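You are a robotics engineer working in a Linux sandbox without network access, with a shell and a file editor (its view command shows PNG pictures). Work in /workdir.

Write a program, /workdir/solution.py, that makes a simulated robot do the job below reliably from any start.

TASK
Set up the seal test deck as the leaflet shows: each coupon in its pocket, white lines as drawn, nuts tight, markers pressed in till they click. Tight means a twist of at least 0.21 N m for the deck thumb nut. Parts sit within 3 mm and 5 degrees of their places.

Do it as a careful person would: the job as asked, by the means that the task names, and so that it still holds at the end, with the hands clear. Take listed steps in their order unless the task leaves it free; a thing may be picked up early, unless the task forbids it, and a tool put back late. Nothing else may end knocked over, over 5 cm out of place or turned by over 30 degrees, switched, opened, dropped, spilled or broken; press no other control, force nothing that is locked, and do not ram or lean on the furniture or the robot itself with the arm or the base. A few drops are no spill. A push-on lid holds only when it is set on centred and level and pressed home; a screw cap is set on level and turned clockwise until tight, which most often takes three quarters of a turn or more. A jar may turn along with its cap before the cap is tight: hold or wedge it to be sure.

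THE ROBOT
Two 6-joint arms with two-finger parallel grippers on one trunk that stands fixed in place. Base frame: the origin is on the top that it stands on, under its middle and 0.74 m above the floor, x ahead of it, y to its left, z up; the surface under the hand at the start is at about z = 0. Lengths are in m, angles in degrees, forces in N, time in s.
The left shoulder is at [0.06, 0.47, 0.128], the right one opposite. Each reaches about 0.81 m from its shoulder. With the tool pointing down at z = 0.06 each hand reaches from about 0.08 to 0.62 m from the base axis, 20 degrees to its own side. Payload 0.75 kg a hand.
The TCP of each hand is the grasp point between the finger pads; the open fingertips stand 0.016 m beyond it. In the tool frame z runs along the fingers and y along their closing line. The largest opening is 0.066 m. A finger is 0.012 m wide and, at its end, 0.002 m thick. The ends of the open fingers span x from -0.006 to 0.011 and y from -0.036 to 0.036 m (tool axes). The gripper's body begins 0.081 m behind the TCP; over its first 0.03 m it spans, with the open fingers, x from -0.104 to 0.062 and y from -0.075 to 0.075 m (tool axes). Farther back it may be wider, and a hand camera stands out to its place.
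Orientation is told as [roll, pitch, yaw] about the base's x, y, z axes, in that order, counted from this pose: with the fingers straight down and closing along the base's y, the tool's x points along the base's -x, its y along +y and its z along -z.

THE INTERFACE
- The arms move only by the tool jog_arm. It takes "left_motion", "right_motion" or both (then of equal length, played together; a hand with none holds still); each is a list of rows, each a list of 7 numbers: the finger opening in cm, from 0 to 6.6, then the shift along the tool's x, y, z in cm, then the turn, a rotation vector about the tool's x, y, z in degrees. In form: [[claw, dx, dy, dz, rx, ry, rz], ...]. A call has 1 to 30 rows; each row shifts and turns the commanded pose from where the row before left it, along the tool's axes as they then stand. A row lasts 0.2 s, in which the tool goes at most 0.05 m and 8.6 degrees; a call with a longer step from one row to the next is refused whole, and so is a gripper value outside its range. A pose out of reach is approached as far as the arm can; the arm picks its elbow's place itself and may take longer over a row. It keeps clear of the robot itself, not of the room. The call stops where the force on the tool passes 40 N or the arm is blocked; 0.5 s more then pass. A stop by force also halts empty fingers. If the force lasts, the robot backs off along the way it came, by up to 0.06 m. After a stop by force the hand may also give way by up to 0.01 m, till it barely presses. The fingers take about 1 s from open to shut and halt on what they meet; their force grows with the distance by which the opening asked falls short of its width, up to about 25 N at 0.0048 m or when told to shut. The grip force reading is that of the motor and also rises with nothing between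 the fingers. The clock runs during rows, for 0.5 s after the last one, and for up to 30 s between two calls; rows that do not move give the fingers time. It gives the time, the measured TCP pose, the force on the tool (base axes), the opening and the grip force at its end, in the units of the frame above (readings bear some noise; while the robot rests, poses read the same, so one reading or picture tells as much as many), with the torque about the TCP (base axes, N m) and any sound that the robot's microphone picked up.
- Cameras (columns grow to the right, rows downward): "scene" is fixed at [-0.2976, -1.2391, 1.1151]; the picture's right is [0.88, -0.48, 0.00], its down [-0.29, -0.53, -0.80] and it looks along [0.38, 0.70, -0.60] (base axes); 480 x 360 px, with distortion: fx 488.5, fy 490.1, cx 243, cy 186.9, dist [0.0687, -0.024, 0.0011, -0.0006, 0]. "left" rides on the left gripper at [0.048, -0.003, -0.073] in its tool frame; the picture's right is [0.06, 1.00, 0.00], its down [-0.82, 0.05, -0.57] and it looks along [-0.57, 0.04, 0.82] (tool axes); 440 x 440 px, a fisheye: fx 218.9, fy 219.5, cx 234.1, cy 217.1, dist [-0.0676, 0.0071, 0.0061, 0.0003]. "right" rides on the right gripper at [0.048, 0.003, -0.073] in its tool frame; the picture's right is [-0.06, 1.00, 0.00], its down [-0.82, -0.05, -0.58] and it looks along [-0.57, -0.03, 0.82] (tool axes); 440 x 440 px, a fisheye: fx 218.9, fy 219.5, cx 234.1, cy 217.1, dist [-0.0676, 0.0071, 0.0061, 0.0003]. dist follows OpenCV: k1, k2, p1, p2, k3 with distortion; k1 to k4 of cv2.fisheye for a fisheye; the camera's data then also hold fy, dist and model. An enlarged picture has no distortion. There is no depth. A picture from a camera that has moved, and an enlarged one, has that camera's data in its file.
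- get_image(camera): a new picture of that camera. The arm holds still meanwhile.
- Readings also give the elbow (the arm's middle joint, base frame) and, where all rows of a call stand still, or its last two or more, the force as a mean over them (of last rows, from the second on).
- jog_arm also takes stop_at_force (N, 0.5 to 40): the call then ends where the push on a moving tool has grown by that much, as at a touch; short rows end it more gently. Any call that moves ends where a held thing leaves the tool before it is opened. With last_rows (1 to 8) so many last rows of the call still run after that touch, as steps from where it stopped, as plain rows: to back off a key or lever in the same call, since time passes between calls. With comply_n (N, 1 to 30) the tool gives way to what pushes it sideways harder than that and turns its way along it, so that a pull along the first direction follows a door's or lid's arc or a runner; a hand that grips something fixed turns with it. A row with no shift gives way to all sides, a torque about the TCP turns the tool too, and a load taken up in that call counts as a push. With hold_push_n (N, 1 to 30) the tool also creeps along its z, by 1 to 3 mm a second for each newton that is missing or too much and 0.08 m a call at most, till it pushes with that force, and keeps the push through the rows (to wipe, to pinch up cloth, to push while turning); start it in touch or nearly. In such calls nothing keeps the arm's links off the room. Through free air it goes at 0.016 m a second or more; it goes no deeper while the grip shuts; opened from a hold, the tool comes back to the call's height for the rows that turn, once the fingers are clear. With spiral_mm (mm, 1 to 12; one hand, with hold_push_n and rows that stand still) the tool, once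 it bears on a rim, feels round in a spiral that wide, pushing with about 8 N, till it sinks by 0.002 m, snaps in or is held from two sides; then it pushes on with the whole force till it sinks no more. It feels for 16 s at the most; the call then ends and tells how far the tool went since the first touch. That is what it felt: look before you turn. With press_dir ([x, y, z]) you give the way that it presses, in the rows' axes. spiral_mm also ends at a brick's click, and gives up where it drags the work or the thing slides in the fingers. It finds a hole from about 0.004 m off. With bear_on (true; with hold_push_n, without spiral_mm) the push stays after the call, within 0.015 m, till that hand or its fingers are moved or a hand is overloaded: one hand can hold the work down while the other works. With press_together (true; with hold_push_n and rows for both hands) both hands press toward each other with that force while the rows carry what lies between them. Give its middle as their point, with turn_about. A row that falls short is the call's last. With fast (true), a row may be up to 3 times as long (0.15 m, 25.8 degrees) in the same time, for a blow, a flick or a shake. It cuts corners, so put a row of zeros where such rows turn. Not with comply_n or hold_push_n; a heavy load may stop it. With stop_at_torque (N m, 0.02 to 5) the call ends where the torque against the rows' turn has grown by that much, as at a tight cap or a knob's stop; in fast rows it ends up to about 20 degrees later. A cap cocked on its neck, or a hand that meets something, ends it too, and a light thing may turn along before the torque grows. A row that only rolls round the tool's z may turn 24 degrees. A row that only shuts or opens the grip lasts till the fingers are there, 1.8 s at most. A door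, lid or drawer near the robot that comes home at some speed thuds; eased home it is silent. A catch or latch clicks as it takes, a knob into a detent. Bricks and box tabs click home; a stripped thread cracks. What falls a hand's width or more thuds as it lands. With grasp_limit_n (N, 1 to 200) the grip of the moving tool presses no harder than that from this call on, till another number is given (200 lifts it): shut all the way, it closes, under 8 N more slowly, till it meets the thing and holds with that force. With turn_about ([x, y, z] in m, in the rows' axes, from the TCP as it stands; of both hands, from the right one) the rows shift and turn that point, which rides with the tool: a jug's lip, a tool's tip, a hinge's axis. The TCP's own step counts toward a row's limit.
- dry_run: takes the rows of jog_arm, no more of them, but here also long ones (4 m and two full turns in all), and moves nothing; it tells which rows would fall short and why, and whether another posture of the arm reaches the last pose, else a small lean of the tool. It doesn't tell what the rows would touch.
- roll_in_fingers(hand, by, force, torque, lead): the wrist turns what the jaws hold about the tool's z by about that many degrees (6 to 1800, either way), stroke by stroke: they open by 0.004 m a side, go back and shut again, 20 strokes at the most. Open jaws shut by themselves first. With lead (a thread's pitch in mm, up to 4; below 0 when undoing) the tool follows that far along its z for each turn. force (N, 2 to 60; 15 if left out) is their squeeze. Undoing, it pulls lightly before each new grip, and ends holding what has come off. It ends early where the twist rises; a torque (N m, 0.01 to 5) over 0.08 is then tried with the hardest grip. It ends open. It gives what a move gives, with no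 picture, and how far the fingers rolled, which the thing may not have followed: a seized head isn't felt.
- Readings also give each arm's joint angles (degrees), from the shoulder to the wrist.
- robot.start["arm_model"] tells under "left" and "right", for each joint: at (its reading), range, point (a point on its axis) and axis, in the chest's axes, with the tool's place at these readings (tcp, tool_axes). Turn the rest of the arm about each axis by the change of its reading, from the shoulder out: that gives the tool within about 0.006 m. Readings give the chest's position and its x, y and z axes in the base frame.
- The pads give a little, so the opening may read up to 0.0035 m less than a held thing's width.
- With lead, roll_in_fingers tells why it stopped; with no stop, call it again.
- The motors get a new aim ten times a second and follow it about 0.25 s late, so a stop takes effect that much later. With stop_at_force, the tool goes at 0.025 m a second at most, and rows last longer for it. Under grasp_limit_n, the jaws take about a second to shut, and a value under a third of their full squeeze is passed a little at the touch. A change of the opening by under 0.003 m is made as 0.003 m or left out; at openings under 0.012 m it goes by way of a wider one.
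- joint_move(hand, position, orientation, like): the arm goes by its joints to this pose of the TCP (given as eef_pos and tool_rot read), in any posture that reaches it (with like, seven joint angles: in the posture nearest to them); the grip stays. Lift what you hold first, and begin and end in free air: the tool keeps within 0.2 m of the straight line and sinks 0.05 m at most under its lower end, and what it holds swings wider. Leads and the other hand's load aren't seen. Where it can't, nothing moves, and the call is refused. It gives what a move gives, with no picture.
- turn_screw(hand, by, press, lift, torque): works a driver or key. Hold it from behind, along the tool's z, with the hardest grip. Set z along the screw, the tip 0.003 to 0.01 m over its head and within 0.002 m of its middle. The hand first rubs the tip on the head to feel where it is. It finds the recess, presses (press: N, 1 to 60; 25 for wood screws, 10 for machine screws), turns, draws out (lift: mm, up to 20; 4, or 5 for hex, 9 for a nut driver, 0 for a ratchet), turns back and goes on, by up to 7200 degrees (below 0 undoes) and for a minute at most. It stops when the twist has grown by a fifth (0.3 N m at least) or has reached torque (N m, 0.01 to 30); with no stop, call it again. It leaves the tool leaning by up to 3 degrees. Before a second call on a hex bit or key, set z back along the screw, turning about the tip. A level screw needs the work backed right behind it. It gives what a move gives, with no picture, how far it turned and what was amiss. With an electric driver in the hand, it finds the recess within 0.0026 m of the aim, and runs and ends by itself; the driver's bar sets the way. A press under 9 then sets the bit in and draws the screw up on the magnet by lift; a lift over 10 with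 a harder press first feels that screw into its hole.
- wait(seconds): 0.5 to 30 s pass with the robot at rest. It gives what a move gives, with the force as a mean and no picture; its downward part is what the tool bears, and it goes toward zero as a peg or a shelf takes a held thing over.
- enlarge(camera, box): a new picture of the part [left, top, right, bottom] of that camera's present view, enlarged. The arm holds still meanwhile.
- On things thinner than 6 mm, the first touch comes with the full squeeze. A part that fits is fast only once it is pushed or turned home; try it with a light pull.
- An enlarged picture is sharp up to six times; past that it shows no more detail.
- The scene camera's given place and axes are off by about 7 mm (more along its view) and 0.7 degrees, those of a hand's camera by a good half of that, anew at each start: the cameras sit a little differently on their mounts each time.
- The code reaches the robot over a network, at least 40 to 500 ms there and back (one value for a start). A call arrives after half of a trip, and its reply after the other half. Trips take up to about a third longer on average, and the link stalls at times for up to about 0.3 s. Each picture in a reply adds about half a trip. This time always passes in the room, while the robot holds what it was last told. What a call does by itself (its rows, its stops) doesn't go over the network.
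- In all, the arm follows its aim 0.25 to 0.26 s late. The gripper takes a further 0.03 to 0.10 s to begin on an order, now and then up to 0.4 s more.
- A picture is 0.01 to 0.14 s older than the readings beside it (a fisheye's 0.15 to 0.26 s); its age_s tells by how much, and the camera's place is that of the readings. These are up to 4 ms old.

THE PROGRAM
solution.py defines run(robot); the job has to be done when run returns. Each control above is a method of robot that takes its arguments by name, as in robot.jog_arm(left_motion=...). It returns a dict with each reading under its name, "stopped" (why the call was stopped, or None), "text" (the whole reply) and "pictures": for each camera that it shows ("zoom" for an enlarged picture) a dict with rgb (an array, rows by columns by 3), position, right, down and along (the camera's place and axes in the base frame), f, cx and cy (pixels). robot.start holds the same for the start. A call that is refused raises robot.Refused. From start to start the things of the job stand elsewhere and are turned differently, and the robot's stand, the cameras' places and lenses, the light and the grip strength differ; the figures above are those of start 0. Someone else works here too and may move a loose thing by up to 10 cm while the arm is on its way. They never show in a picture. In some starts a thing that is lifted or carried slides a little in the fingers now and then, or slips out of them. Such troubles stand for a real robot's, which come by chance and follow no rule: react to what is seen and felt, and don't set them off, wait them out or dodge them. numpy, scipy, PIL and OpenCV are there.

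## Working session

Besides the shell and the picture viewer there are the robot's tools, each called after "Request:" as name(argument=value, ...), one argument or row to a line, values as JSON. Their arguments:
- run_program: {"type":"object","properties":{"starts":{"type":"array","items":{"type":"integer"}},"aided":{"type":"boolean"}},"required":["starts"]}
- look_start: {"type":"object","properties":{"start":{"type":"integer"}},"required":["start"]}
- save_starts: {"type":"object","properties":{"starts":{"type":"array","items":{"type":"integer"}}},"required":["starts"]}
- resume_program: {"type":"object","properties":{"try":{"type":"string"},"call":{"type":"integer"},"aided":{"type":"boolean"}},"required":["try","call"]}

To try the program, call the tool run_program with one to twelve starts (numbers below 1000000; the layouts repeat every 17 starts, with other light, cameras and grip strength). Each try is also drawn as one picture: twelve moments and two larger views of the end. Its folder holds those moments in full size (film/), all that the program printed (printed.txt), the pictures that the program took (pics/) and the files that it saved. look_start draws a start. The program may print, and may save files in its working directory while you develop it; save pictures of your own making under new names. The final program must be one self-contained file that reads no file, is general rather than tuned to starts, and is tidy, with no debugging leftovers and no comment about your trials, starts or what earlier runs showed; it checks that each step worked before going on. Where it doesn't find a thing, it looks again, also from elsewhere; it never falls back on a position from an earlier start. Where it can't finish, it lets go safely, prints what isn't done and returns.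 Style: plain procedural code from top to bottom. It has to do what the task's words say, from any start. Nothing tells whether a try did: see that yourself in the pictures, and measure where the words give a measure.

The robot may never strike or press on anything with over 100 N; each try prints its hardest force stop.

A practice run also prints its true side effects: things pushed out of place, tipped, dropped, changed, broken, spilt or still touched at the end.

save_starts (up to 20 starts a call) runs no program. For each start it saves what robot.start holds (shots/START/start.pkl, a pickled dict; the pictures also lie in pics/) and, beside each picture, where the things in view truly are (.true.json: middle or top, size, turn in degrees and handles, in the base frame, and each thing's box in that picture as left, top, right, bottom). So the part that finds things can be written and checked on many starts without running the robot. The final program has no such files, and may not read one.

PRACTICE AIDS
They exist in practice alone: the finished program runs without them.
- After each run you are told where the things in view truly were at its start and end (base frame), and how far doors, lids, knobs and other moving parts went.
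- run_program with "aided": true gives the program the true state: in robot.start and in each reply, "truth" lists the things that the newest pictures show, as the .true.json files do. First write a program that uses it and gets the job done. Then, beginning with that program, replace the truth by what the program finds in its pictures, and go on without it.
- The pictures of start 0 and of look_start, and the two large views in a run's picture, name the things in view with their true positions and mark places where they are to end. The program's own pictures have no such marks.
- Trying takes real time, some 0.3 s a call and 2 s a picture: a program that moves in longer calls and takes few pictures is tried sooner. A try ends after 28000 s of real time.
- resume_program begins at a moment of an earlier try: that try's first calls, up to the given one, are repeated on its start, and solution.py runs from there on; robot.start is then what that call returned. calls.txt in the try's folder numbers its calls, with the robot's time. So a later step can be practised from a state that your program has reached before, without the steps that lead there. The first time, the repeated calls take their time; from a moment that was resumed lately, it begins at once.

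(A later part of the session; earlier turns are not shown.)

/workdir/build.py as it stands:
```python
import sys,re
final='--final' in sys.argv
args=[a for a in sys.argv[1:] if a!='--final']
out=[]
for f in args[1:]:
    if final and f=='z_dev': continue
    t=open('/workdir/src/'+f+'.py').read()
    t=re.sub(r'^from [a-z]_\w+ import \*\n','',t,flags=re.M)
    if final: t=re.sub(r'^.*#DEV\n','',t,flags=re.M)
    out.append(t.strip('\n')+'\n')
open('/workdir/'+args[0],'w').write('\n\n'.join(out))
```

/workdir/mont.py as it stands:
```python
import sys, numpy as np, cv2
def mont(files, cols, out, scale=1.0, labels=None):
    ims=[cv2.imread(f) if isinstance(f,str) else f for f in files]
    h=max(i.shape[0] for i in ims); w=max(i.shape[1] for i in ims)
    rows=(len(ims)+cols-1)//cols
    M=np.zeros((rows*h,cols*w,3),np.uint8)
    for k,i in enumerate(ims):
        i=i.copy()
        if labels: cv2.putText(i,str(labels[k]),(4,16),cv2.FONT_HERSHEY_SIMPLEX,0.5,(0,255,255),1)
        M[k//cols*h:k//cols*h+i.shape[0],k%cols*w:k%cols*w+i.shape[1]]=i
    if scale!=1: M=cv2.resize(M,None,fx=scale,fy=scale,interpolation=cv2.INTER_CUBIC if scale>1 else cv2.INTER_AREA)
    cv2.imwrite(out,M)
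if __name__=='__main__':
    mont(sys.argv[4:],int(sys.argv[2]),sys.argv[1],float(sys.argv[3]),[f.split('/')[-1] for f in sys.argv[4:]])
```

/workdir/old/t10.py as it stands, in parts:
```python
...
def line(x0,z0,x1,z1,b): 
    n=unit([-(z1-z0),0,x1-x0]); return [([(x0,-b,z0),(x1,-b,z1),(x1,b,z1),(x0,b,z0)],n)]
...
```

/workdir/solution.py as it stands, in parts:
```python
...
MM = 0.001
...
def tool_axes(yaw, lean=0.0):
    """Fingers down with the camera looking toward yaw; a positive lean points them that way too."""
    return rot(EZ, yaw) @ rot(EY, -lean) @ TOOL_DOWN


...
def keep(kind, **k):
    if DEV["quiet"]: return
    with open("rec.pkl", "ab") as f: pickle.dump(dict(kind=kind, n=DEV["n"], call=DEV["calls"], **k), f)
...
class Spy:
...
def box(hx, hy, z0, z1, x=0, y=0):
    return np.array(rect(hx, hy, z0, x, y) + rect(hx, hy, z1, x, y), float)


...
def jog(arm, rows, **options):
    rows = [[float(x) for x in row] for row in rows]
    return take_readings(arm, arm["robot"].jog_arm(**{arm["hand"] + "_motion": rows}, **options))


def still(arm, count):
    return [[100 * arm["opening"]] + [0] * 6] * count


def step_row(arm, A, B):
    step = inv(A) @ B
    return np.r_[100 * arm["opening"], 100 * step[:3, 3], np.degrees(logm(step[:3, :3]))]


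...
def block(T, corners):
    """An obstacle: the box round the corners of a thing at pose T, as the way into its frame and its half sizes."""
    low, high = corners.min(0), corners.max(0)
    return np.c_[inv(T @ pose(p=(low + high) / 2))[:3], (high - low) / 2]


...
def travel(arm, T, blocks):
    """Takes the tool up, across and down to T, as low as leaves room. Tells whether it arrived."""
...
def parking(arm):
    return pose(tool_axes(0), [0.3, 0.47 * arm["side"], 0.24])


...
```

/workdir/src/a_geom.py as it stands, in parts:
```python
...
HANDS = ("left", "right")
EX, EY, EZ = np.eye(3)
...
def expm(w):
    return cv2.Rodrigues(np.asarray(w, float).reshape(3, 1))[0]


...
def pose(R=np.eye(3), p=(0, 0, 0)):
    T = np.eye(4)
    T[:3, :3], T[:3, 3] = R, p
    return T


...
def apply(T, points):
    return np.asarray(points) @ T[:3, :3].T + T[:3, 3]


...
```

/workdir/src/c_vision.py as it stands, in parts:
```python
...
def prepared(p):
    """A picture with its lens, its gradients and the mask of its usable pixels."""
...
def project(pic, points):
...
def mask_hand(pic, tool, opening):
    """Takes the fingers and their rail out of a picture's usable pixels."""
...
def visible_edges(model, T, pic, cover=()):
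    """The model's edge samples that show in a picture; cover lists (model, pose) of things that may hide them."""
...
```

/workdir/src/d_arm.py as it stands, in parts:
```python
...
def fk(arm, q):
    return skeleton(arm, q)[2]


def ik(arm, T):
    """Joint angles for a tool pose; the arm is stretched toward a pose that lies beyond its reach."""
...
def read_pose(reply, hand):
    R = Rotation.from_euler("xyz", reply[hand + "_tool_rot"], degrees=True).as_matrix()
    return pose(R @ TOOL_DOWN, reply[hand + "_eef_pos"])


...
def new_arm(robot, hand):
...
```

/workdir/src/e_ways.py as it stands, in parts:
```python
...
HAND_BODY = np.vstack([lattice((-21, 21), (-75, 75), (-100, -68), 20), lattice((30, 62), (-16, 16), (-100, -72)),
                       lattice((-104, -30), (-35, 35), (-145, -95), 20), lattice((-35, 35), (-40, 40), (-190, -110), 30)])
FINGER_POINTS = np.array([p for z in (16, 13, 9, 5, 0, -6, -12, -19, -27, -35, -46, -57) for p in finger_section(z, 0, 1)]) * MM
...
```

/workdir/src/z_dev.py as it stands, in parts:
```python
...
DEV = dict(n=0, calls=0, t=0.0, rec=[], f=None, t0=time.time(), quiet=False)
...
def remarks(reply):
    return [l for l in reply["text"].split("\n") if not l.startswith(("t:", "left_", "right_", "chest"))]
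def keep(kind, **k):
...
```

```bash
cd /workdir && cat > dev.py <<'E'
import sys,pickle,time,json,glob,os
sys.path.insert(0,'/workdir/src')
import numpy as np, cv2
from mont import mont
np.set_printoptions(precision=4,suppress=True,linewidth=220)
import z_dev, c_vision as CV, d_arm
z_dev.tool=d_arm.tool; z_dev.DEV['quiet']=True
def records(run):
    out=[]
    with open(run+'/rec.pkl','rb') as f:
        while True:
            try: out.append(pickle.load(f))
            except Exception: return out
_files={}
def load(run,r,mask=True):
    """picture of a 'pic' record"""
    if run not in _files: _files[run]=sorted([f for f in glob.glob(run+'/pics/*.png') if not os.path.basename(f).startswith('000_')],key=lambda f:int(os.path.basename(f).split('_')[0]))
    f=_files[run][r['id']-1]; p=json.load(open(f[:-3]+'json')); p['rgb']=cv2.imread(f)[:,:,::-1].copy(); p['id']=r['id']
    if 'dist' in p: p['dist']=np.array(p['dist'])
    pic=CV.prepared(p); pic['Tread']=pic['T']; pic['T']=r['T']; pic['q']=r['q']; pic['hand']=r['hand']; pic['tool']=r['tool']; pic['width']=r['width']
    if mask: CV.mask_hand(pic,r['tool'],r['width'])
    return pic
def overlay(pic,items=(),scale=1,flip=True,cover=()):
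    im=cv2.resize(pic['rgb'][:,:,::-1].copy(),None,fx=scale,fy=scale,interpolation=cv2.INTER_CUBIC)
    g=255/max(np.percentile(im,99),60); im=np.clip(im*min(g,2.5),0,255).astype(np.uint8)
    for k,(m,T) in enumerate(items):
        E=CV.visible_edges(m,T,pic,cover)
        if len(E)==0: continue
        for u in CV.project(pic,CV.apply(T,E[:,:3])):
            u=(u+0.5)*scale-0.5
            cv2.circle(im,(int(round(u[0]*16)),int(round(u[1]*16))),12,[(255,255,0),(0,255,0),(255,0,255),(0,255,255)][k%4],-1,cv2.LINE_AA,4)
    return cv2.rotate(im,cv2.ROTATE_180) if flip else im
E
cat runs/007_start17/log.txt | cut -c1-330; grep -v "\] at" runs/007_start25/log.txt | cut -c1-330; python3 - <<'E'
from dev import *
for run in glob.glob('runs/007*'):
    for r in records(run):
        if r['kind']=='dry' and 'short' in r['text']: print(r['hand'],np.round(r['q']),np.round(r['T'][:3,3],2),r['text'][:230])
E
```

```text
[1 3s p0]    > jog_arm ["left joints allow a turn about the tool's z of: [170.0, -170.0]"]
[2 6s p0]    > jog_arm ["right joints allow a turn about the tool's z of: [170.0, -170.0]"]
[3 9s p0]    > jog_arm ["left joints allow a turn about the tool's z of: [220.0, -120.0]"]
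[3 9s p0] at [-3.  -0.   2.4 -0.6 -0.1 -0.5]
[5 12s p1]    > jog_arm ["left joints allow a turn about the tool's z of: [270.0, -70.0]"]
[5 12s p1] at [-1.6 -1.   2.9 -0.5  0.4  0.2]
[8 15s p3]    > jog_arm ["left joints allow a turn about the tool's z of: [280.0, -60.0]"]
[8 15s p3] at [ 3.4  0.  -0.6  0.2 -0.4  0.1]
[11 20s p5]    > jog_arm ["left joints allow a turn about the tool's z of: [180.0, -170.0]"]
[11 20s p5] at [-3.  -1.9 -1.1 -0.1  0.5 -0.2]
[13 23s p6]    > jog_arm ["left joints allow a turn about the tool's z of: [100.0, -240.0]"]
[13 23s p6] at [ 3.3  1.7 -0.4  0.3 -0.5  0.5]
[15 26s p7]    > jog_arm ["left joints allow a turn about the tool's z of: [110.0, -230.0]"]
[15 26s p7] at [-1.7 -0.9  0.2 -0.1  0.2 -0.4]
[17 29s p8]    > jog_arm ["left joints allow a turn about the tool's z of: [50.0, -290.0]"]
[17 29s p8] at [ 2.1  1.9 -0.1  0.3 -0.1  0.7]
[18 29s p9] mount left [-2.4  2.8  4.9] [ 0.26 -0.4   0.13] 0.9
[18 29s p9] deck 0.61 [ 0.377 -0.021  0.   ] [-1.7  0.7  2.1]
[18 29s p9] deck 0.6 [ 0.383 -0.014 -0.002] [-0.   1.4  2.7]
[18 29s p9] deck 0.66 [ 0.381 -0.018  0.002] [-1.8  0.5  2.5]
[18 29s p9] deck 0.32 [0.365 0.011 0.021] [-3.5  8.7 -1.5]
[18 29s p9] deck 0.58 [ 0.373 -0.023  0.004] [-0.4  0.9  2.2]
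[18 29s p9] deck 0.62 [ 0.37  -0.016 -0.001] [0.1 1.6 2.3]
[18 29s p9] deck 0.63 [ 0.37  -0.015  0.003] [-0.8  1.3  2. ]
[19 41s p9]    > jog_arm ["left joints allow a turn about the tool's z of: [170.0, -170.0]"]
[20 44s p9]    > jog_arm ["right joints allow a turn about the tool's z of: [120.0, -220.0]"]
[20 44s p9] at [-3.7  0.3  0.3  0.9 -0.1  0.3]
[22 46s p10]    > jog_arm ["right joints allow a turn about the tool's z of: [70.0, -270.0]"]
[22 46s p10] at [-0.1  1.6  3.7  0.4  0.  -0.1]
[25 50s p12]    > jog_arm ["right joints allow a turn about the tool's z of: [60.0, -280.0]"]
[25 50s p12] at [ 2.1 -1.2  0.6 -0.3 -0.3  0. ]
[28 55s p14]    > jog_arm ["right joints allow a turn about the tool's z of: [170.0, -180.0]"]
[28 55s p14] at [-0.4  2.6 -2.2  0.1  0.1  0.1]
[30 58s p15]    > jog_arm ["right joints allow a turn about the tool's z of: [240.0, -100.0]"]
[30 58s p15] at [ 2.1 -2.2 -2.2 -0.3 -0.5 -0.4]
[32 61s p16]    > jog_arm ["right joints allow a turn about the tool's z of: [230.0, -110.0]"]
[32 61s p16] at [-4.8  0.7 -2.3  0.2  0.6  0.7]
[34 64s p17]    > jog_arm ["right joints allow a turn about the tool's z of: [290.0, -50.0]"]
[34 64s p17] at [ 1.6 -3.6  0.4 -0.2 -0.  -0.7]
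[35 64s p18] mount right [ 1.6  0.6 -4.6] [ 0.17 -0.05 -0.16] 0.88
[35 64s p18] deck 0.61 [ 0.387 -0.029  0.003] [-3.1 -1.5  0.7]
[35 64s p18] deck 0.58 [ 0.39  -0.019  0.011] [-1.  -2.3  0.4]
[35 64s p18] deck 0.6 [ 0.38  -0.024 -0.002] [-1.4  1.3  2. ]
[35 64s p18] deck 0.55 [ 0.385 -0.023 -0.   ] [-1.9 -0.9  1.5]
[35 64s p18] deck 0.56 [ 0.378 -0.027 -0.008] [-2.8  0.6  1.9]
[35 64s p18] deck 0.6 [ 0.395 -0.026  0.005] [-1.8 -2.8 -0.2]
[35 64s p18] deck 0.61 [ 0.39  -0.028 -0.   ] [-2.6 -0.7  0.5]
[36 76s p18]    > jog_arm ["right joints allow a turn about the tool's z of: [170.0, -170.0]"]
[36 76s p18] solved [389.3, -26.7, 1.3, -0.6, 0.9, -1.5, 1.5, -1.3, 0.8, 1.5, -2.8, -1.7, 0.4, 0.9, -0.1, -1.6, 0.0, 0.6, 2.0, -0.8, -2.1, -1.9, 0.9, 1.3, -0.1, 0.2, 0.1] misses [6.1, 4.4, 6.7, 6.2, 5.6, 5.8, 2.9, 3.3, 3.9, 2.3, 4.2, 4.2, 2.9]
[37 79s p18]    > jog_arm ["left joints allow a turn about the tool's z of: [200.0, -140.0]"]
[39 83s p19]    > jog_arm ["left joints allow a turn about the tool's z of: [110.0, -230.0]"]
[41 87s p20]    > jog_arm ["left joints allow a turn about the tool's z of: [30.0, -320.0]"]
[43 90s p21]    > jog_arm ["left joints allow a turn about the tool's z of: [110.0, -230.0]"]
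[45 95s p22]    > jog_arm ["left joints allow a turn about the tool's z of: [220.0, -120.0]"]
[47 98s p23]    > jog_arm ["left joints allow a turn about the tool's z of: [280.0, -60.0]"]
[49 102s p24]    > jog_arm ["left joints allow a turn about the tool's z of: [180.0, -160.0]"]
[51 104s p25]    > jog_arm ["left joints allow a turn about the tool's z of: [190.0, -160.0]"]
[53 108s p26]    > jog_arm ["left joints allow a turn about the tool's z of: [210.0, -140.0]"]
[56 110s p28]    > jog_arm ["left joints allow a turn about the tool's z of: [210.0, -130.0]"]
[59 112s p30]    > jog_arm ["left joints allow a turn about the tool's z of: [200.0, -140.0]"]
[62 115s p32]    > jog_arm ["left joints allow a turn about the tool's z of: [220.0, -120.0]"]
[65 117s p34]    > jog_arm ["left joints allow a turn about the tool's z of: [210.0, -140.0]"]
[68 120s p36]    > jog_arm ["left joints allow a turn about the tool's z of: [200.0, -140.0]"]
[71 122s p38]    > jog_arm ["left joints allow a turn about the tool's z of: [190.0, -150.0]"]
[74 124s p40]    > jog_arm ["left joints allow a turn about the tool's z of: [210.0, -130.0]"]
[77 127s p42]    > jog_arm ["left joints allow a turn about the tool's z of: [250.0, -90.0]"]
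[80 130s p44]    > jog_arm ["left joints allow a turn about the tool's z of: [170.0, -170.0]"]
[80 130s p44]    settle [-0.2  0.6 -2.2] [0.4  0.21 0.44]
[81 132s p44]    > jog_arm ["left joints allow a turn about the tool's z of: [170.0, -170.0]"]
[81 132s p44]    settle [-0.3 -1.5  2.4] [-0.17 -0.27 -0.44]
[82 133s p44]    > jog_arm ["left joints allow a turn about the tool's z of: [170.0, -170.0]"]
[82 133s p44]    settle [ 2.  -0.8 -0.6] [0.01 0.02 0.05]
[83 134s p44]    > jog_arm ["left joints allow a turn about the tool's z of: [170.0, -170.0]"]
[83 134s p44]    settle [-1.1 -0.4  1.6] [ 0.02 -0.08  0.06]
[84 135s p44]    > jog_arm ["left joints allow a turn about the tool's z of: [170.0, -170.0]"]
[84 135s p44]    settle [ 0.8 -0.1 -0.9] [-0.17 -0.07 -0.05]
[85 136s p44]    > jog_arm ["left joints allow a turn about the tool's z of: [170.0, -170.0]"]
[111 140s p44]    > jog_arm ["right joints allow a turn about the tool's z of: [140.0, -200.0]"]
[113 144s p45]    > jog_arm ["right joints allow a turn about the tool's z of: [230.0, -110.0]"]
[115 147s p46]    > jog_arm ["right joints allow a turn about the tool's z of: [310.0, -30.0]"]
[117 151s p47]    > jog_arm ["right joints allow a turn about the tool's z of: [230.0, -110.0]"]
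[119 155s p48]    > jog_arm ["right joints allow a turn about the tool's z of: [120.0, -220.0]"]
[121 159s p49]    > jog_arm ["right joints allow a turn about the tool's z of: [60.0, -280.0]"]
[123 163s p50]    > jog_arm ["right joints allow a turn about the tool's z of: [160.0, -180.0]"]
[125 165s p51]    > jog_arm ["right joints allow a turn about the tool's z of: [150.0, -190.0]"]
[127 167s p52]    > jog_arm ["right joints allow a turn about the tool's z of: [120.0, -220.0]"]
[130 169s p54]    > jog_arm ["right joints allow a turn about the tool's z of: [130.0, -210.0]"]
[133 172s p56]    > jog_arm ["right joints allow a turn about the tool's z of: [100.0, -250.0]"]
[136 174s p58]    > jog_arm ["right joints allow a turn about the tool's z of: [60.0, -290.0]"]
[139 176s p60]    > jog_arm ["right joints allow a turn about the tool's z of: [40.0, -300.0]"]
[142 180s p62]    > jog_arm ["right joints allow a turn about the tool's z of: [170.0, -170.0]"]
[142 180s p62]    settle [ 1.7 -0.5  0.1] [-0.37  0.12 -0.55]
[143 181s p62]    > jog_arm ["right joints allow a turn about the tool's z of: [170.0, -170.0]"]
[143 181s p62]    settle [-0.4 -0.5  0.7] [-0.38 -0.2   0.15]
[144 182s p62]    > jog_arm ["right joints allow a turn about the tool's z of: [170.0, -170.0]"]
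[144 182s p62]    settle [-0.7  0.7  0.2] [-0.07  0.09  0.15]
[145 183s p62]    > jog_arm ["right joints allow a turn about the tool's z of: [170.0, -170.0]"]
[145 183s p62]    settle [ 0.   0.5 -1.4] [0.04 0.48 0.25]
[146 184s p62]    > jog_arm ["right joints allow a turn about the tool's z of: [170.0, -170.0]"]
[146 184s p62]    settle [-0.5 -0.7  1.7] [-0.2  -0.6  -0.26]
[147 185s p62]    > jog_arm ["right joints allow a turn about the tool's z of: [170.0, -170.0]"]
[172 185s p62] wall 158.24070119857788
[1 2s p0]    > jog_arm ["left joints allow a turn about the tool's z of: [170.0, -170.0]"]
[2 6s p0]    > jog_arm ["right joints allow a turn about the tool's z of: [170.0, -170.0]"]
[3 9s p0]    > jog_arm ["left joints allow a turn about the tool's z of: [220.0, -120.0]"]
[5 12s p1]    > jog_arm ["left joints allow a turn about the tool's z of: [270.0, -70.0]"]
[8 15s p3]    > jog_arm ["left joints allow a turn about the tool's z of: [280.0, -60.0]"]
[11 21s p5]    > jog_arm ["left joints allow a turn about the tool's z of: [180.0, -170.0]"]
[13 24s p6]    > jog_arm ["left joints allow a turn about the tool's z of: [100.0, -240.0]"]
[15 27s p7]    > jog_arm ["left joints allow a turn about the tool's z of: [110.0, -230.0]"]
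[17 30s p8]    > jog_arm ["left joints allow a turn about the tool's z of: [50.0, -290.0]"]
[18 30s p9] mount left [ 1.3  4.  -5.9] [-0.09 -0.35  0.14] 0.87
[18 30s p9] deck 0.64 [ 0.43  -0.019  0.004] [ 1.  -7.5  0.5]
[18 30s p9] deck 0.59 [ 0.413 -0.038  0.021] [-0.  -6.2 -2.4]
[18 30s p9] deck 0.64 [ 0.422 -0.008 -0.007] [ 3.3 -5.4  0.3]
[18 30s p9] deck 0.1 [ 0.463  0.409 -0.027] [  0.4  -1.2 136.5]
[18 30s p9] deck 0.59 [ 0.416 -0.006 -0.014] [ 4.1 -4.8 -0.6]
[18 30s p9] deck 0.61 [ 0.427 -0.024  0.003] [ 1.6 -6.4 -0.2]
[18 30s p9] deck 0.7 [ 0.619 -0.072 -0.008] [ -1.  -18.6  -1.1]
[19 41s p9]    > jog_arm ["left joints allow a turn about the tool's z of: [170.0, -170.0]"]
[20 44s p9]    > jog_arm ["right joints allow a turn about the tool's z of: [120.0, -220.0]"]
[22 47s p10]    > jog_arm ["right joints allow a turn about the tool's z of: [70.0, -270.0]"]
[25 50s p12]    > jog_arm ["right joints allow a turn about the tool's z of: [60.0, -280.0]"]
[28 56s p14]    > jog_arm ["right joints allow a turn about the tool's z of: [170.0, -180.0]"]
[30 59s p15]    > jog_arm ["right joints allow a turn about the tool's z of: [240.0, -100.0]"]
[32 62s p16]    > jog_arm ["right joints allow a turn about the tool's z of: [230.0, -110.0]"]
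[34 65s p17]    > jog_arm ["right joints allow a turn about the tool's z of: [290.0, -50.0]"]
[35 65s p18] mount right [-1.3  2.5  4.8] [ 0.05 -0.11  0.09] 0.86
[35 65s p18] deck 0.58 [ 0.403 -0.012  0.004] [ 3.1  2.  -0.1]
[35 65s p18] deck 0.53 [ 0.404 -0.026 -0.007] [ 1.4  3.3 -1.6]
[35 65s p18] deck 0.57 [ 0.405 -0.012  0.01 ] [ 3.7  2.5 -1. ]
[35 65s p18] deck 0.29 [ 0.606 -0.048 -0.013] [ 22.2 -12.7  18.8]
[35 65s p18] deck 0.52 [ 0.416 -0.004  0.016] [ 2.9  1.7 -1.5]
[35 65s p18] deck 0.52 [ 0.4   -0.008  0.003] [3.2 3.  0.2]
[35 65s p18] deck 0.55 [ 0.399 -0.006  0.01 ] [ 3.3  2.1 -0.1]
[36 77s p18]    > jog_arm ["right joints allow a turn about the tool's z of: [170.0, -170.0]"]
[36 77s p18] solved [399.9, -8.1, 1.9, 2.6, -1.2, 1.6, -5.7, 3.0, 0.7, -0.9, -2.2, 1.3, 0.2, 0.1, -0.1, 2.7, 0.8, -0.3, -3.8, -0.3, 0.7, 0.9, -2.9, -4.1, -0.2, 0.3, -0.1] misses [3.3, 2.8, 1.7, 2.6, 2.9, 139.6, 3.0, 1.2, 1.6, 1.4, 2.5, 1.2]
[37 80s p18]    > jog_arm ["left joints allow a turn about the tool's z of: [200.0, -140.0]"]
[39 85s p19]    > jog_arm ["left joints allow a turn about the tool's z of: [110.0, -230.0]"]
[41 88s p20]    > jog_arm ["left joints allow a turn about the tool's z of: [30.0, -320.0]"]
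[43 92s p21]    > jog_arm ["left joints allow a turn about the tool's z of: [110.0, -230.0]"]
[45 97s p22]    > jog_arm ["left joints allow a turn about the tool's z of: [220.0, -120.0]"]
[47 100s p23]    > jog_arm ["left joints allow a turn about the tool's z of: [280.0, -60.0]"]
[49 104s p24]    > jog_arm ["left joints allow a turn about the tool's z of: [180.0, -160.0]"]
[51 107s p25]    > jog_arm ["left joints allow a turn about the tool's z of: [190.0, -160.0]"]
[53 110s p26]    > jog_arm ["left joints allow a turn about the tool's z of: [210.0, -140.0]"]
[56 114s p28]    > jog_arm ["left joints allow a turn about the tool's z of: [150.0, -190.0]"]
[59 116s p30]    > jog_arm ["left joints allow a turn about the tool's z of: [170.0, -170.0]"]
[62 119s p32]    > jog_arm ["left joints allow a turn about the tool's z of: [140.0, -200.0]"]
[65 121s p34]    > jog_arm ["left joints allow a turn about the tool's z of: [130.0, -210.0]"]
[68 123s p36]    > jog_arm ["left joints allow a turn about the tool's z of: [140.0, -200.0]"]
[71 125s p38]    > jog_arm ["left joints allow a turn about the tool's z of: [130.0, -210.0]"]
[74 128s p40]    > jog_arm ["left joints allow a turn about the tool's z of: [110.0, -230.0]"]
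[76 128s p42] no view ramp coupon
[77 132s p42]    > jog_arm ["left joints allow a turn about the tool's z of: [170.0, -170.0]"]
[77 132s p42]    settle [ 1.9 -0.7 -1.1] [ 0.03  0.32 -0.16]
[78 133s p42]    > jog_arm ["left joints allow a turn about the tool's z of: [170.0, -170.0]"]
[78 133s p42]    settle [-1.1 -1.   0.5] [-0.07 -0.18 -0.16]
[79 134s p42]    > jog_arm ["left joints allow a turn about the tool's z of: [170.0, -170.0]"]
[79 134s p42]    settle [-1.1  1.1  0.1] [ 0.53 -0.07 -0.13]
[80 135s p42]    > jog_arm ["left joints allow a turn about the tool's z of: [170.0, -170.0]"]
[80 135s p42]    settle [-0.9  0.5 -0.2] [0.23 0.23 0.03]
[81 136s p42]    > jog_arm ["left joints allow a turn about the tool's z of: [170.0, -170.0]"]
[81 136s p42]    settle [ 0.8  0.1 -0.8] [0.14 0.03 0.06]
[82 137s p42]    > jog_arm ["left joints allow a turn about the tool's z of: [170.0, -170.0]"]
[108 142s p42]    > jog_arm ["right joints allow a turn about the tool's z of: [140.0, -200.0]"]
[110 146s p43]    > jog_arm ["right joints allow a turn about the tool's z of: [230.0, -110.0]"]
[112 150s p44]    > jog_arm ["right joints allow a turn about the tool's z of: [320.0, -20.0]"]
[114 153s p45]    > jog_arm ["right joints allow a turn about the tool's z of: [230.0, -110.0]"]
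[116 158s p46]    > jog_arm ["right joints allow a turn about the tool's z of: [120.0, -220.0]"]
[118 162s p47]    > jog_arm ["right joints allow a turn about the tool's z of: [70.0, -280.0]"]
[120 166s p48]    > jog_arm ["right joints allow a turn about the tool's z of: [160.0, -180.0]"]
[122 168s p49]    > jog_arm ["right joints allow a turn about the tool's z of: [160.0, -180.0]"]
[124 171s p50]    > jog_arm ["right joints allow a turn about the tool's z of: [120.0, -220.0]"]
[127 174s p52]    > jog_arm ["right joints allow a turn about the tool's z of: [100.0, -240.0]"]
[130 177s p54]    > jog_arm ["right joints allow a turn about the tool's z of: [60.0, -280.0]"]
[133 179s p56]    > jog_arm ["right joints allow a turn about the tool's z of: [50.0, -290.0]"]
[136 181s p58]    > jog_arm ["right joints allow a turn about the tool's z of: [60.0, -280.0]"]
[139 185s p60]    > jog_arm ["right joints allow a turn about the tool's z of: [170.0, -170.0]"]
[139 185s p60]    settle [ 2.5  0.7 -2.6] [-0.06  0.34  0.01]
[140 187s p60]    > jog_arm ["right joints allow a turn about the tool's z of: [170.0, -170.0]"]
[140 187s p60]    settle [-1.9  0.6  2.2] [-0.05 -0.23  0.47]
[141 188s p60]    > jog_arm ["right joints allow a turn about the tool's z of: [170.0, -170.0]"]
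[141 188s p60]    settle [-0.2  0.3  0. ] [-0.15 -0.16 -0.  ]
[166 188s p60] wall 158.76814150810242
left [-137.  -25.  141.   46.   67.   76.] [-0.    0.23  0.14] left hand would fall short: row 4, 5, 6 (row 4: the arm would meet the robot's body; short by 0.057 m and 28.0 degrees; no clear posture reaches the last pose from here)
left [-85.   2. 123.  17.  90.  22.] [0.14 0.27 0.1 ] left hand would fall short: row 6 (row 6: the arm would meet the robot's body; short by 0.031 m and 12.0 degrees; no clear posture reaches the last pose from here; it does with the tool turned by [-7.0, 12.0, 7.0] degrees about th
left [ 19. -18. 142.  -3.  86. 176.] [0.17 0.5  0.09] left hand would fall short: row 6 (row 6: the arm would meet the robot's body; short by 0.017 m and 13.0 degrees; no clear posture reaches the last pose from here)
left [-67. -23. 156. -38.  66. 130.] [0.   0.32 0.06] left hand would fall short: row 6 (row 6: the arm would meet the robot's body; short by 0.04 m and 15.0 degrees; no clear posture reaches the last pose from here)
left [-92.  -8. 127.  -6.  60. -92.] [0.03 0.19 0.09] left hand would fall short: row 5, 6 (row 5: the arm would meet the robot's body; short by 0.004 m and 0.0 degrees; no clear posture reaches the last pose from here; it does with the tool turned by [-22.0, 20.0, 2.0] degrees about
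left [ -88.    3.  127.    0.   51. -154.] [0.07 0.16 0.04] left hand would fall short: row 6 (row 6: the arm would meet the robot's body; short by 0.066 m and 9.0 degrees; no clear posture reaches the last pose from here; it does with the tool turned by [-27.0, 12.0, 0.0] degrees about th
left [-128.  -22.  122.   27.   76.  -85.] [-0.03  0.22  0.2 ] left hand would fall short: row 4, 5, 6 (row 4: the arm would meet the robot's body; short by 0.04 m and 5.0 degrees; no clear posture reaches the last pose from here)
left [-92.  -9. 135.   0.  54. 118.] [0.05 0.22 0.06] left hand would fall short: row 5, 6 (row 5: the arm would meet the robot's body; short by 0.005 m and 2.0 degrees; no clear posture reaches the last pose from here; it does with the tool turned by [-26.0, 15.0, 0.0] degrees about
left [ 85. -36. 168. -36.  68. 132.] [0.17 0.51 0.04] left hand would fall short: row 5, 6 (row 5: the arm would meet the robot's body; short by 0.028 m and 9.0 degrees; no clear posture reaches the last pose from here)
left [-29. -39. 156.   0.  64. 143.] [0.17 0.41 0.07] left hand would fall short: row 6 (row 6: the arm would meet the robot's body; short by 0.029 m and 19.0 degrees; no clear posture reaches the last pose from here)
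left [-78.   3. 132.  -3.  89.  -3.] [0.08 0.32 0.07] left hand would fall short: row 6 (row 6: the arm would meet the robot's body; short by 0.004 m and 1.0 degrees; no clear posture reaches the last pose from here; it does with the tool turned by [-3.0, 10.0, 10.0] degrees about th
left [-107.  -11.  129.    0.   62.   76.] [-0.02  0.21  0.09] left hand would fall short: row 5, 6 (row 5: the arm would meet the robot's body; short by 0.067 m and 22.0 degrees; no clear posture reaches the last pose from here)
left [-108.  -15.  133.   -2.   47. -172.] [-0.04  0.19  0.1 ] left hand would fall short: row 5, 6 (row 5: the arm would meet the robot's body; short by 0.076 m and 11.0 degrees; no clear posture reaches the last pose from here)
left [-118.  -11.  120.   31.   77.   73.] [0.02 0.18 0.16] left hand would fall short: row 4, 5, 6 (row 4: the arm would meet the robot's body; short by 0.015 m and 6.0 degrees; no clear posture reaches the last pose from here)
left [-82. -19. 142.   3.  33. 174.] [0.11 0.18 0.09] left hand would fall short: row 6 (row 6: the arm would meet the robot's body; short by 0.033 m and 19.0 degrees; no clear posture reaches the last pose from here; it does with the tool turned by [-12.0, 7.0, -5.0] degrees about t
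left [-80. -17. 139.   0.  57. 176.] [0.1  0.25 0.07] left hand would fall short: row 6 (row 6: the arm would meet the robot's body; short by 0.017 m and 11.0 degrees; no clear posture reaches the last pose from here; it does with the tool turned by [-13.0, 8.0, 0.0] degrees about th
right [105. -26. 142.   4.  63.  99.] [-0.   -0.29  0.09] right hand would fall short: row 5, 6 (row 5: the arm would meet the robot's body; short by 0.043 m and 1.0 degrees; no clear posture reaches the last pose from here; it does with the tool turned by [-2.0, 30.0, 0.0] degrees about
right [ 79.  -7. 132.   0.  56.   3.] [ 0.11 -0.21  0.06] right hand would fall short: row 6 (row 6: the arm would meet the robot's body; short by 0.011 m and 2.0 degrees; no clear posture reaches the last pose from here; it does with the tool turned by [-8.0, 13.0, 0.0] degrees about th
right [-23.  -7. 145.  15.  72.  18.] [ 0.2  -0.48  0.04] right hand would fall short: row 6 (row 6: the arm would meet the robot's body; short by 0.006 m and 2.0 degrees; no clear posture reaches the last pose from here; it does with the tool turned by [-17.0, 19.0, 16.0] degrees about 
right [   6.  -21.  164.   34.   64. -145.] [ 0.11 -0.36  0.03] right hand would fall short: row 5, 6 (row 5: the arm would meet the robot's body; short by 0.037 m and 15.0 degrees; no clear posture reaches the last pose from here)
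right [-70. -25. 143.  43.  82.  58.] [ 0.24 -0.56  0.14] right hand would fall short: row 6 (row 6: the arm would meet the robot's body; short by 0.008 m and 9.0 degrees; no clear posture reaches the last pose from here; it does with the tool turned by [8.0, 7.0, 11.0] degrees about the
right [112. -29. 147.   0.  62. 149.] [-0.01 -0.31  0.08] right hand would fall short: row 5, 6 (row 5: the arm would meet the robot's body; short by 0.063 m and 5.0 degrees; no clear posture reaches the last pose from here)
right [  63.  -21.  155.    6.   49. -124.] [ 0.11 -0.32  0.02] right hand would fall short: row 6 (row 6: the arm would meet the robot's body; short by 0.029 m and 17.0 degrees; no clear posture reaches the last pose from here; it does with the tool turned by [-15.0, -1.0, 1.0] degrees about 
left [-164.  -41.  157.   31.   83.   53.] [0.03 0.36 0.1 ] left hand would fall short: row 3, 4, 5, 6 (row 3: the arm would meet the robot's body; short by 0.012 m and 7.0 degrees; no clear posture reaches the last pose from here)
left [-83. -39. 153.   0.  27.  -1.] [0.09 0.21 0.12] left hand would fall short: row 6 (row 6: the arm would meet the robot's body; short by 0.025 m and 6.0 degrees; no clear posture reaches the last pose from here; it does with the tool turned by [-1.0, 12.0, -9.0] degrees about th
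left [-84.  -5. 145.  35.  56.  46.] [0.18 0.29 0.03] left hand would fall short: row 6 (row 6: the arm would meet the robot's body; short by 0.024 m and 14.0 degrees; no clear posture reaches the last pose from here; it does with the tool turned by [-6.0, 14.0, 0.0] degrees about th
left [ -89.  -32.  129.    0.   83. -107.] [0.06 0.28 0.18] left hand would fall short: row 6 (row 6: the arm would meet the robot's body; short by 0.041 m and 2.0 degrees; no clear posture reaches the last pose from here; it does with the tool turned by [-5.0, 14.0, 0.0] degrees about the
left [ -79.  -30.  127.    0.   84. -157.] [0.1  0.27 0.18] left hand would fall short: row 6 (row 6: the arm would meet the robot's body; short by 0.007 m and 2.0 degrees; no clear posture reaches the last pose from here; it does with the tool turned by [-15.0, 3.0, 0.0] degrees about the
left [-130.  -14.  124.   24.  103.   36.] [0.01 0.29 0.18] left hand would fall short: row 4, 5, 6 (row 4: the arm would meet the robot's body; short by 0.027 m and 13.0 degrees; no clear posture reaches the last pose from here)
left [-85. -35. 132. -14. 100. 141.] [0.02 0.35 0.19] left hand would fall short: row 6 (row 6: the arm would meet the robot's body; short by 0.027 m and 21.0 degrees; no clear posture reaches the last pose from here; it does with the tool turned by [-9.0, 10.0, 6.0] degrees about th
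left [-54. -33. 159.   0.  54. 135.] [0.14 0.36 0.04] left hand would fall short: row 5, 6 (row 5: the arm would meet the robot's body; short by 0.014 m and 10.0 degrees; no clear posture reaches the last pose from here)
left [-107.  -14.  141.   31.   54.   80.] [0.07 0.22 0.07] left hand would fall short: row 5, 6 (row 5: the arm would meet the robot's body; short by 0.05 m and 26.0 degrees; no clear posture reaches the last pose from here)
right [ -33.  -42.  156.   -1.   65. -111.] [ 0.16 -0.54  0.07] right hand would fall short: row 5, 6 (row 5: the arm would meet the robot's body; short by 0.008 m and 2.0 degrees; no clear posture reaches the last pose from here)
right [110. -14. 144. -23.  76. 146.] [ 0.08 -0.31  0.07] right hand would fall short: row 5, 6 (row 5: the arm would meet the robot's body; short by 0.043 m and 9.0 degrees; no clear posture reaches the last pose from here)
right [ 86. -20. 128.  14. 110.  21.] [ 0.02 -0.35  0.18] right hand would fall short: row 6 (row 6: the arm would meet the robot's body; short by 0.036 m and 10.0 degrees; no clear posture reaches the last pose from here; it does with the tool turned by [5.0, 10.0, -10.0] degrees about 
right [105. -27. 140.   1.  89.   1.] [ 0.03 -0.35  0.12] right hand would fall short: row 5, 6 (row 5: the arm would meet the robot's body; short by 0.037 m and 12.0 degrees; no clear posture reaches the last pose from here; it does with the tool turned by [-6.0, 27.0, -11.0] degrees ab
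right [ 87. -28. 133.  25.  50. -47.] [ 0.01 -0.18  0.18] right hand would fall short: row 6 (row 6: the arm would meet the robot's body; short by 0.059 m and 14.0 degrees; no clear posture reaches the last pose from here; it does with the tool turned by [4.0, 13.0, 6.0] degrees about th
right [ 89.  -6. 122.   0.  64.   8.] [ 0.06 -0.17  0.1 ] right hand would fall short: row 6 (row 6: the arm would meet the robot's body; short by 0.072 m and 12.0 degrees; no clear posture reaches the last pose from here; it does with the tool turned by [4.0, 30.0, 0.0] degrees about th
right [ 11. -53. 155. -15.  78.  90.] [ 0.16 -0.5   0.1 ] right hand would fall short: row 6 (row 6: the arm would meet the robot's body; short by 0.005 m and 2.0 degrees; no clear posture reaches the last pose from here; it does with the tool turned by [-4.0, 14.0, -4.0] degrees about t
right [  79.  -67.  167.   -2.   53. -176.] [ 0.09 -0.34  0.07] right hand would fall short: row 6 (row 6: the arm would meet the robot's body; short by 0.049 m and 42.0 degrees; no clear posture reaches the last pose from here; it does with the tool turned by [-16.0, 24.0, 9.0] degrees about 
right [ 59.   1. 144.  -5.  75. 175.] [ 0.13 -0.39  0.03] right hand would fall short: row 6 (row 6: the arm would meet the robot's body; short by 0.032 m and 15.0 degrees; no clear posture reaches the last pose from here; it does with the tool turned by [10.0, 21.0, -19.0] degrees about
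right [110. -42. 159.   0.  63. -98.] [ 0.02 -0.37  0.05] right hand would fall short: row 5, 6 (row 5: the arm would meet the robot's body; short by 0.053 m and 30.0 degrees; no clear posture reaches the last pose from here)
```

```bash
cd /workdir && sed -i 's/if not l.startswith(("t:", "left_", "right_", "chest"))/if not l.startswith(("t:", "left_", "right_", "chest", "left joints", "right joints"))/' src/z_dev.py && cat > an1.py <<'E'
from dev import *
from f_calib import *
import re
class R: start=pickle.load(open('shots/0/start.pkl','rb'))
arms={h:new_arm(R,h) for h in HANDS}
rows=[]
for run in glob.glob('runs/007*'):
    for r in records(run):
        if r['kind']!='dry': continue
        m=re.search(r'row (\d): the arm would meet.*?short by ([\d.]+)',r['text']); k=int(m[1]) if m else 7
        if m is None and 'short' in r['text']: continue
        arm=arms[r['hand']]
        for j in ([k-1,k] if k<7 else [6]):
            T=fk(arm,r['way'][j]); f=FINGER_POINTS+EY*0.033
            P=apply(T,np.vstack([f,f*[1,-1,1],HAND_BODY]))*[1,arm['side'],1]
            d0=np.hypot(P[:,0],P[:,1]).min(); d1=np.hypot(P[:,0]-0.06,P[:,1]-0.47).min(); i=P[:,0].argmin()
            rows.append((j==k,float(m[2]) if j==k else 0,d0,d1,*P[i],*(T[:3,3]*[1,arm['side'],1])))
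A=np.array(rows)
import matplotlib; matplotlib.use('Agg')
E
python3 an1.py 2>&1 | tail -1; cat >> an1.py <<'E'
E
sed -i '$d' an1.py; cat >> an1.py <<'E'
B=A[(A[:,3]>0.15)]
B=B[np.argsort(B[:,4])]
print(np.round(B[B[:,4]<0.09],3))
E
python3 an1.py
```

```text
ModuleNotFoundError: No module named 'matplotlib'
[[ 1.     0.067  0.121  0.195 -0.044  0.183  0.261  0.067  0.198  0.118]
 [ 1.     0.059  0.131  0.16  -0.042  0.21   0.234  0.013  0.175  0.179]
 [ 1.     0.076  0.137  0.163 -0.017  0.217  0.182  0.054  0.174  0.121]
 [ 1.     0.05   0.177  0.167 -0.015  0.246  0.19   0.14   0.229  0.097]
 [ 1.     0.072  0.076  0.236 -0.014  0.18   0.2    0.063  0.17   0.1  ]
 [ 1.     0.057  0.165  0.154 -0.012  0.225  0.24   0.155  0.239  0.171]
 [ 1.     0.066  0.118  0.198 -0.004  0.175  0.136  0.073  0.164  0.036]
 [ 1.     0.005  0.172  0.185  0.011  0.243  0.229  0.12   0.214  0.086]
 [ 1.     0.027  0.154  0.152  0.023  0.257  0.262  0.123  0.287  0.189]
 [ 0.     0.     0.152  0.167  0.025  0.212  0.26   0.09   0.181  0.186]
 [ 1.     0.04   0.174  0.185  0.031  0.212  0.372  0.144  0.22   0.21 ]
 [ 1.     0.011  0.142  0.207  0.035  0.208  0.164  0.113  0.206  0.064]
 [ 1.     0.031  0.13   0.178  0.036  0.227  0.161  0.136  0.27   0.096]
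 [ 1.     0.015  0.138  0.201  0.042  0.151  0.279  0.182  0.219  0.186]
 [ 1.     0.004  0.15   0.205  0.052  0.207  0.185  0.11   0.19   0.11 ]
 [ 0.     0.     0.154  0.202  0.06   0.145  0.284  0.151  0.212  0.142]
 [ 0.     0.     0.158  0.232  0.061  0.177  0.224  0.139  0.186  0.124]
 [ 0.     0.     0.187  0.168  0.065  0.194  0.225  0.2    0.26   0.122]
 [ 0.     0.     0.193  0.221  0.07   0.18   0.239  0.233  0.197  0.161]
 [ 0.     0.     0.226  0.161  0.073  0.275  0.14   0.13   0.308  0.085]
 [ 0.     0.     0.185  0.198  0.075  0.249  0.23   0.147  0.19   0.144]
 [ 0.     0.     0.168  0.225  0.076  0.202  0.169  0.151  0.175  0.07 ]
 [ 0.     0.     0.22   0.16   0.077  0.23   0.094  0.113  0.285  0.039]
 [ 0.     0.     0.189  0.19   0.081  0.197  0.257  0.19   0.234  0.116]]
```

```bash
cd /workdir && python3 - <<'E'
from dev import *
from f_calib import *
class R: start=pickle.load(open('shots/0/start.pkl','rb'))
arms={h:new_arm(R,h) for h in HANDS}
for run in glob.glob('runs/007*'):
    last={}
    for r in records(run):
        if r['kind']=='call' and r['name']=='jog_arm':
            h='left' if 'left_motion' in r['args'] else 'right'; rows=np.array(r['args'][h+'_motion']); T=read_pose(r['reply'],h)
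            if h in last and np.abs(rows[:,1:]).sum()<10:
                C=last[h]
                for w in rows: C=C@pose(expm(np.radians(w[4:])),w[1:4]/100)
                a=arms[h]; print(h[0],len(rows),'cmd',np.round(ik(a,C)-ik(a,last[h]),2),'got',np.round(ik(a,T)-ik(a,last[h]),2))
            last[h]=T
E
```

```text
l 3 cmd [-0.19  1.56 -1.15  0.03 -0.21 -0.03] got [ 0.    0.89 -0.4   0.09  0.01  0.  ]
l 2 cmd [-0.17 -1.    0.9  -0.44 -0.22 -0.01] got [-0.01 -0.07 -0.01 -0.6  -0.02  0.  ]
l 2 cmd [-0.17 -0.26  0.18  0.53  0.04 -0.02] got [-0.1  -0.24  0.14  0.3  -0.2   0.08]
l 2 cmd [-0.08 -0.02  0.05  0.24  0.39 -0.1 ] got [ 0.02 -0.19  0.04  0.1   0.35  0.05]
l 2 cmd [-0.11  1.    0.    0.14 -0.43 -0.16] got [-0.13  0.39  0.02  0.41 -0.08 -0.24]
r 3 cmd [ 0.58  1.67 -0.57 -0.06 -0.72  0.96] got [ 0.04  1.16  0.   -0.01 -0.6   0.5 ]
r 3 cmd [ 0.19 -1.   -0.38 -0.05  0.44 -0.76] got [-0.01 -0.35 -0.14  0.1   0.42 -0.48]
l 3 cmd [-0.54  1.08  0.34  0.84 -0.65 -1.37] got [ 0.01  0.3   0.64  0.57 -0.46 -0.85]
l 3 cmd [-0.2  -1.   -0.9  -0.44  0.44  0.76] got [-0.01 -0.6  -0.11 -0.18  0.42  0.47]
l 3 cmd [-0.19  1.   -0.18  0.3  -0.45 -0.76] got [-0.08  0.63 -0.07 -0.   -0.46 -0.07]
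l 2 cmd [-0.11 -1.   -0.12  0.14  0.45 -0.17] got [-0.23 -0.35 -0.21  0.19  0.55 -0.34]
l 2 cmd [ 0.35  1.    0.91 -0.43 -0.45  0.75] got [ 0.07  0.17  0.04 -0.2  -0.31  0.06]
r 2 cmd [ 0.54  1.4  -1.26 -0.44  0.08  1.48] got [ 0.    0.6  -0.37  0.01  0.08  0.7 ]
r 2 cmd [ 0.19 -1.    0.55 -0.38 -0.44  0.03] got [-0.03 -0.13  0.02 -0.31 -0.17 -0.04]
r 2 cmd [ 0.22 -0.07  0.17 -0.07  0.44  0.07] got [ 0.15 -0.37 -0.02 -0.12  0.01  0.24]
r 2 cmd [ 0.08  1.    0.16  0.43  0.15 -0.76] got [ 0.08  0.78 -0.02  0.24  0.31 -0.41]
r 2 cmd [-0.18 -1.    0.06 -0.44 -0.45  0.76] got [ 0.09 -0.34  0.05 -0.42 -0.37  0.58]
```

```bash
cd /workdir && cat > src/x_sysid.py <<'E'
from f_calib import *
def run(robot):
    robot = Spy(robot)
    arms = {h: new_arm(robot, h) for h in HANDS}
    blocks = [block(np.eye(4), box(900, 900, -100, 60) * MM)]
    for h in HANDS: travel(arms[h], parking(arms[h]), blocks)
    rng = np.random.default_rng(2)
    for h in HANDS:
        arm = arms[h]
        travel(arm, pose(tool_axes(-40 * arm["side"]), [0.36, 0.05 * arm["side"], 0.1]), blocks)
        q = arm["q"].copy()
        def step(d, extra=1):
            nonlocal q
            r = jog(arm, [step_row(arm, fk(arm, q), fk(arm, q + d))] + still(arm, extra))
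            q = q + d
            keep("step", hand=h, cmd=q, got=arm["q"], ja=r[h + "_joint angles"], force=arm["force"], extra=extra)
        for s, n in ((1, 14), (-1, 20), (1, 20)):
            for k in range(n): step(np.full(6, 0.1 * s))
        for k in range(3): step(np.zeros(6), 10)
        for k in range(50):
            step(rng.normal(0, 0.5, 6) * (rng.random(6) < 0.8))
            if k % 10 == 9: step(np.zeros(6), 10)
        travel(arm, parking(arm), blocks)
E
python3 build.py solution.py a_geom z_dev b_shapes c_vision d_arm e_ways f_calib x_sysid
```

```text
(no output)
```

Request:
run_program(
  starts=[25],
)

```text
start 25: the program ran to its end; ended at 277 s after 230 calls; force stops 0; side effects: none; picture: runs/008_start25/film.png
truly, at the start (base frame, m): deck plate middle [0.41, -0.015, 0.021], turned -89.0 degrees; ramp coupon middle [0.632, 0.286, 0.02], turned 133.0 degrees; dome coupon middle [0.362, -0.34, 0.026], turned -87.0 degrees; barrel coupon middle [0.36, 0.289, 0.027], turned -90.0 degrees; step coupon middle [0.437, -0.257, 0.027], turned -132.0 degrees; groove coupon middle [0.194, -0.27, 0.022], turned -29.0 degrees; flat coupon middle [0.327, 0.366, 0.023], turned -62.0 degrees; ridge coupon middle [0.455, -0.331, 0.027], turned -16.0 degrees; cone coupon middle [0.438, 0.36, 0.027], turned 153.0 degrees; clamp bar middle [0.356, -0.415, 0.043], turned 3.0 degrees; deck thumb nut middle [0.164, 0.365, 0.014], turned 70.0 degrees; tracking marker middle [0.562, 0.406, 0.011], turned -9.0 degrees; deck thumb nut middle [0.203, 0.202, 0.014], turned -54.0 degrees; tracking marker middle [0.25, 0.366, 0.016], turned 179.0 degrees; coupon board middle [0.37, 0.299, 0.011], turned -90.0 degrees; deck leaflet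 middle [0.614, 0.002, 0.133], turned -90.0 degrees
truly, at the end (base frame, m): deck plate middle [0.41, -0.015, 0.021], turned -89.0 degrees; ramp coupon middle [0.632, 0.286, 0.02], turned 133.0 degrees; dome coupon middle [0.362, -0.34, 0.026], turned -87.0 degrees; barrel coupon middle [0.36, 0.289, 0.027], turned -90.0 degrees; step coupon middle [0.437, -0.257, 0.027], turned -132.0 degrees; groove coupon middle [0.194, -0.27, 0.022], turned -29.0 degrees; flat coupon middle [0.327, 0.366, 0.023], turned -62.0 degrees; ridge coupon middle [0.455, -0.331, 0.027], turned -16.0 degrees; cone coupon middle [0.438, 0.36, 0.027], turned 153.0 degrees; clamp bar middle [0.356, -0.415, 0.043], turned 3.0 degrees; deck thumb nut middle [0.164, 0.365, 0.014], turned 70.0 degrees; tracking marker middle [0.562, 0.406, 0.011], turned -9.0 degrees; deck thumb nut middle [0.203, 0.202, 0.014], turned -54.0 degrees; tracking marker middle [0.25, 0.366, 0.016], turned 179.0 degrees; yellow hose plug middle [0.305, 0.49, 0.015], turned 175.0 degrees; yellow hose plug middle [0.343, 0.486, 0.015], turned 176.0 degrees
```

```bash
cd /workdir && cat > plot.py <<'E'
import numpy as np, cv2
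COL=[(255,0,0),(0,0,255),(0,150,0),(200,0,200),(0,150,200),(0,0,0)]
def plot(series,w=560,h=260,title='',xy=False,lines=True):
    im=np.full((h,w,3),255,np.uint8)
    S=[np.asarray(s,float) if xy else np.c_[np.arange(len(s)),s] for s in series]
    A=np.vstack(S); lo,hi=A.min(0),A.max(0); hi=np.maximum(hi,lo+1e-9)
    f=lambda p:(int(35+(p[0]-lo[0])/(hi[0]-lo[0])*(w-45)),int(h-15-(p[1]-lo[1])/(hi[1]-lo[1])*(h-30)))
    for y in np.linspace(lo[1],hi[1],5):
        cv2.line(im,f((lo[0],y)),f((hi[0],y)),(220,220,220)); cv2.putText(im,'%.2f'%y,(0,f((0,y))[1]),0,0.35,(0,0,0))
    for x in np.linspace(lo[0],hi[0],6): cv2.putText(im,'%.2f'%x,(f((x,0))[0]-15,h-2),0,0.35,(0,0,0))
    for s,c in zip(S,COL*5):
        if lines: cv2.polylines(im,[np.array([f(p) for p in s])],False,c,1,cv2.LINE_AA)
        for p in s: cv2.circle(im,f(p),1 if lines else 2,c,-1)
    cv2.putText(im,title,(40,12),0,0.45,(0,0,0)); return im
E
python3 - <<'E'
from dev import *
from plot import plot
R=[r for r in records('runs/008_start25') if r['kind']=='step']
ims=[]
for j in range(6):
  for h in ('left','right'):
    A=[r for r in R if r['hand']==h]
    ims.append(plot([[r['cmd'][j] for r in A],[r['got'][j] for r in A]],800,200,f'{h} J{j}'))
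mont(ims,2,'v/a.png')
E
```

```text
(no output)
```

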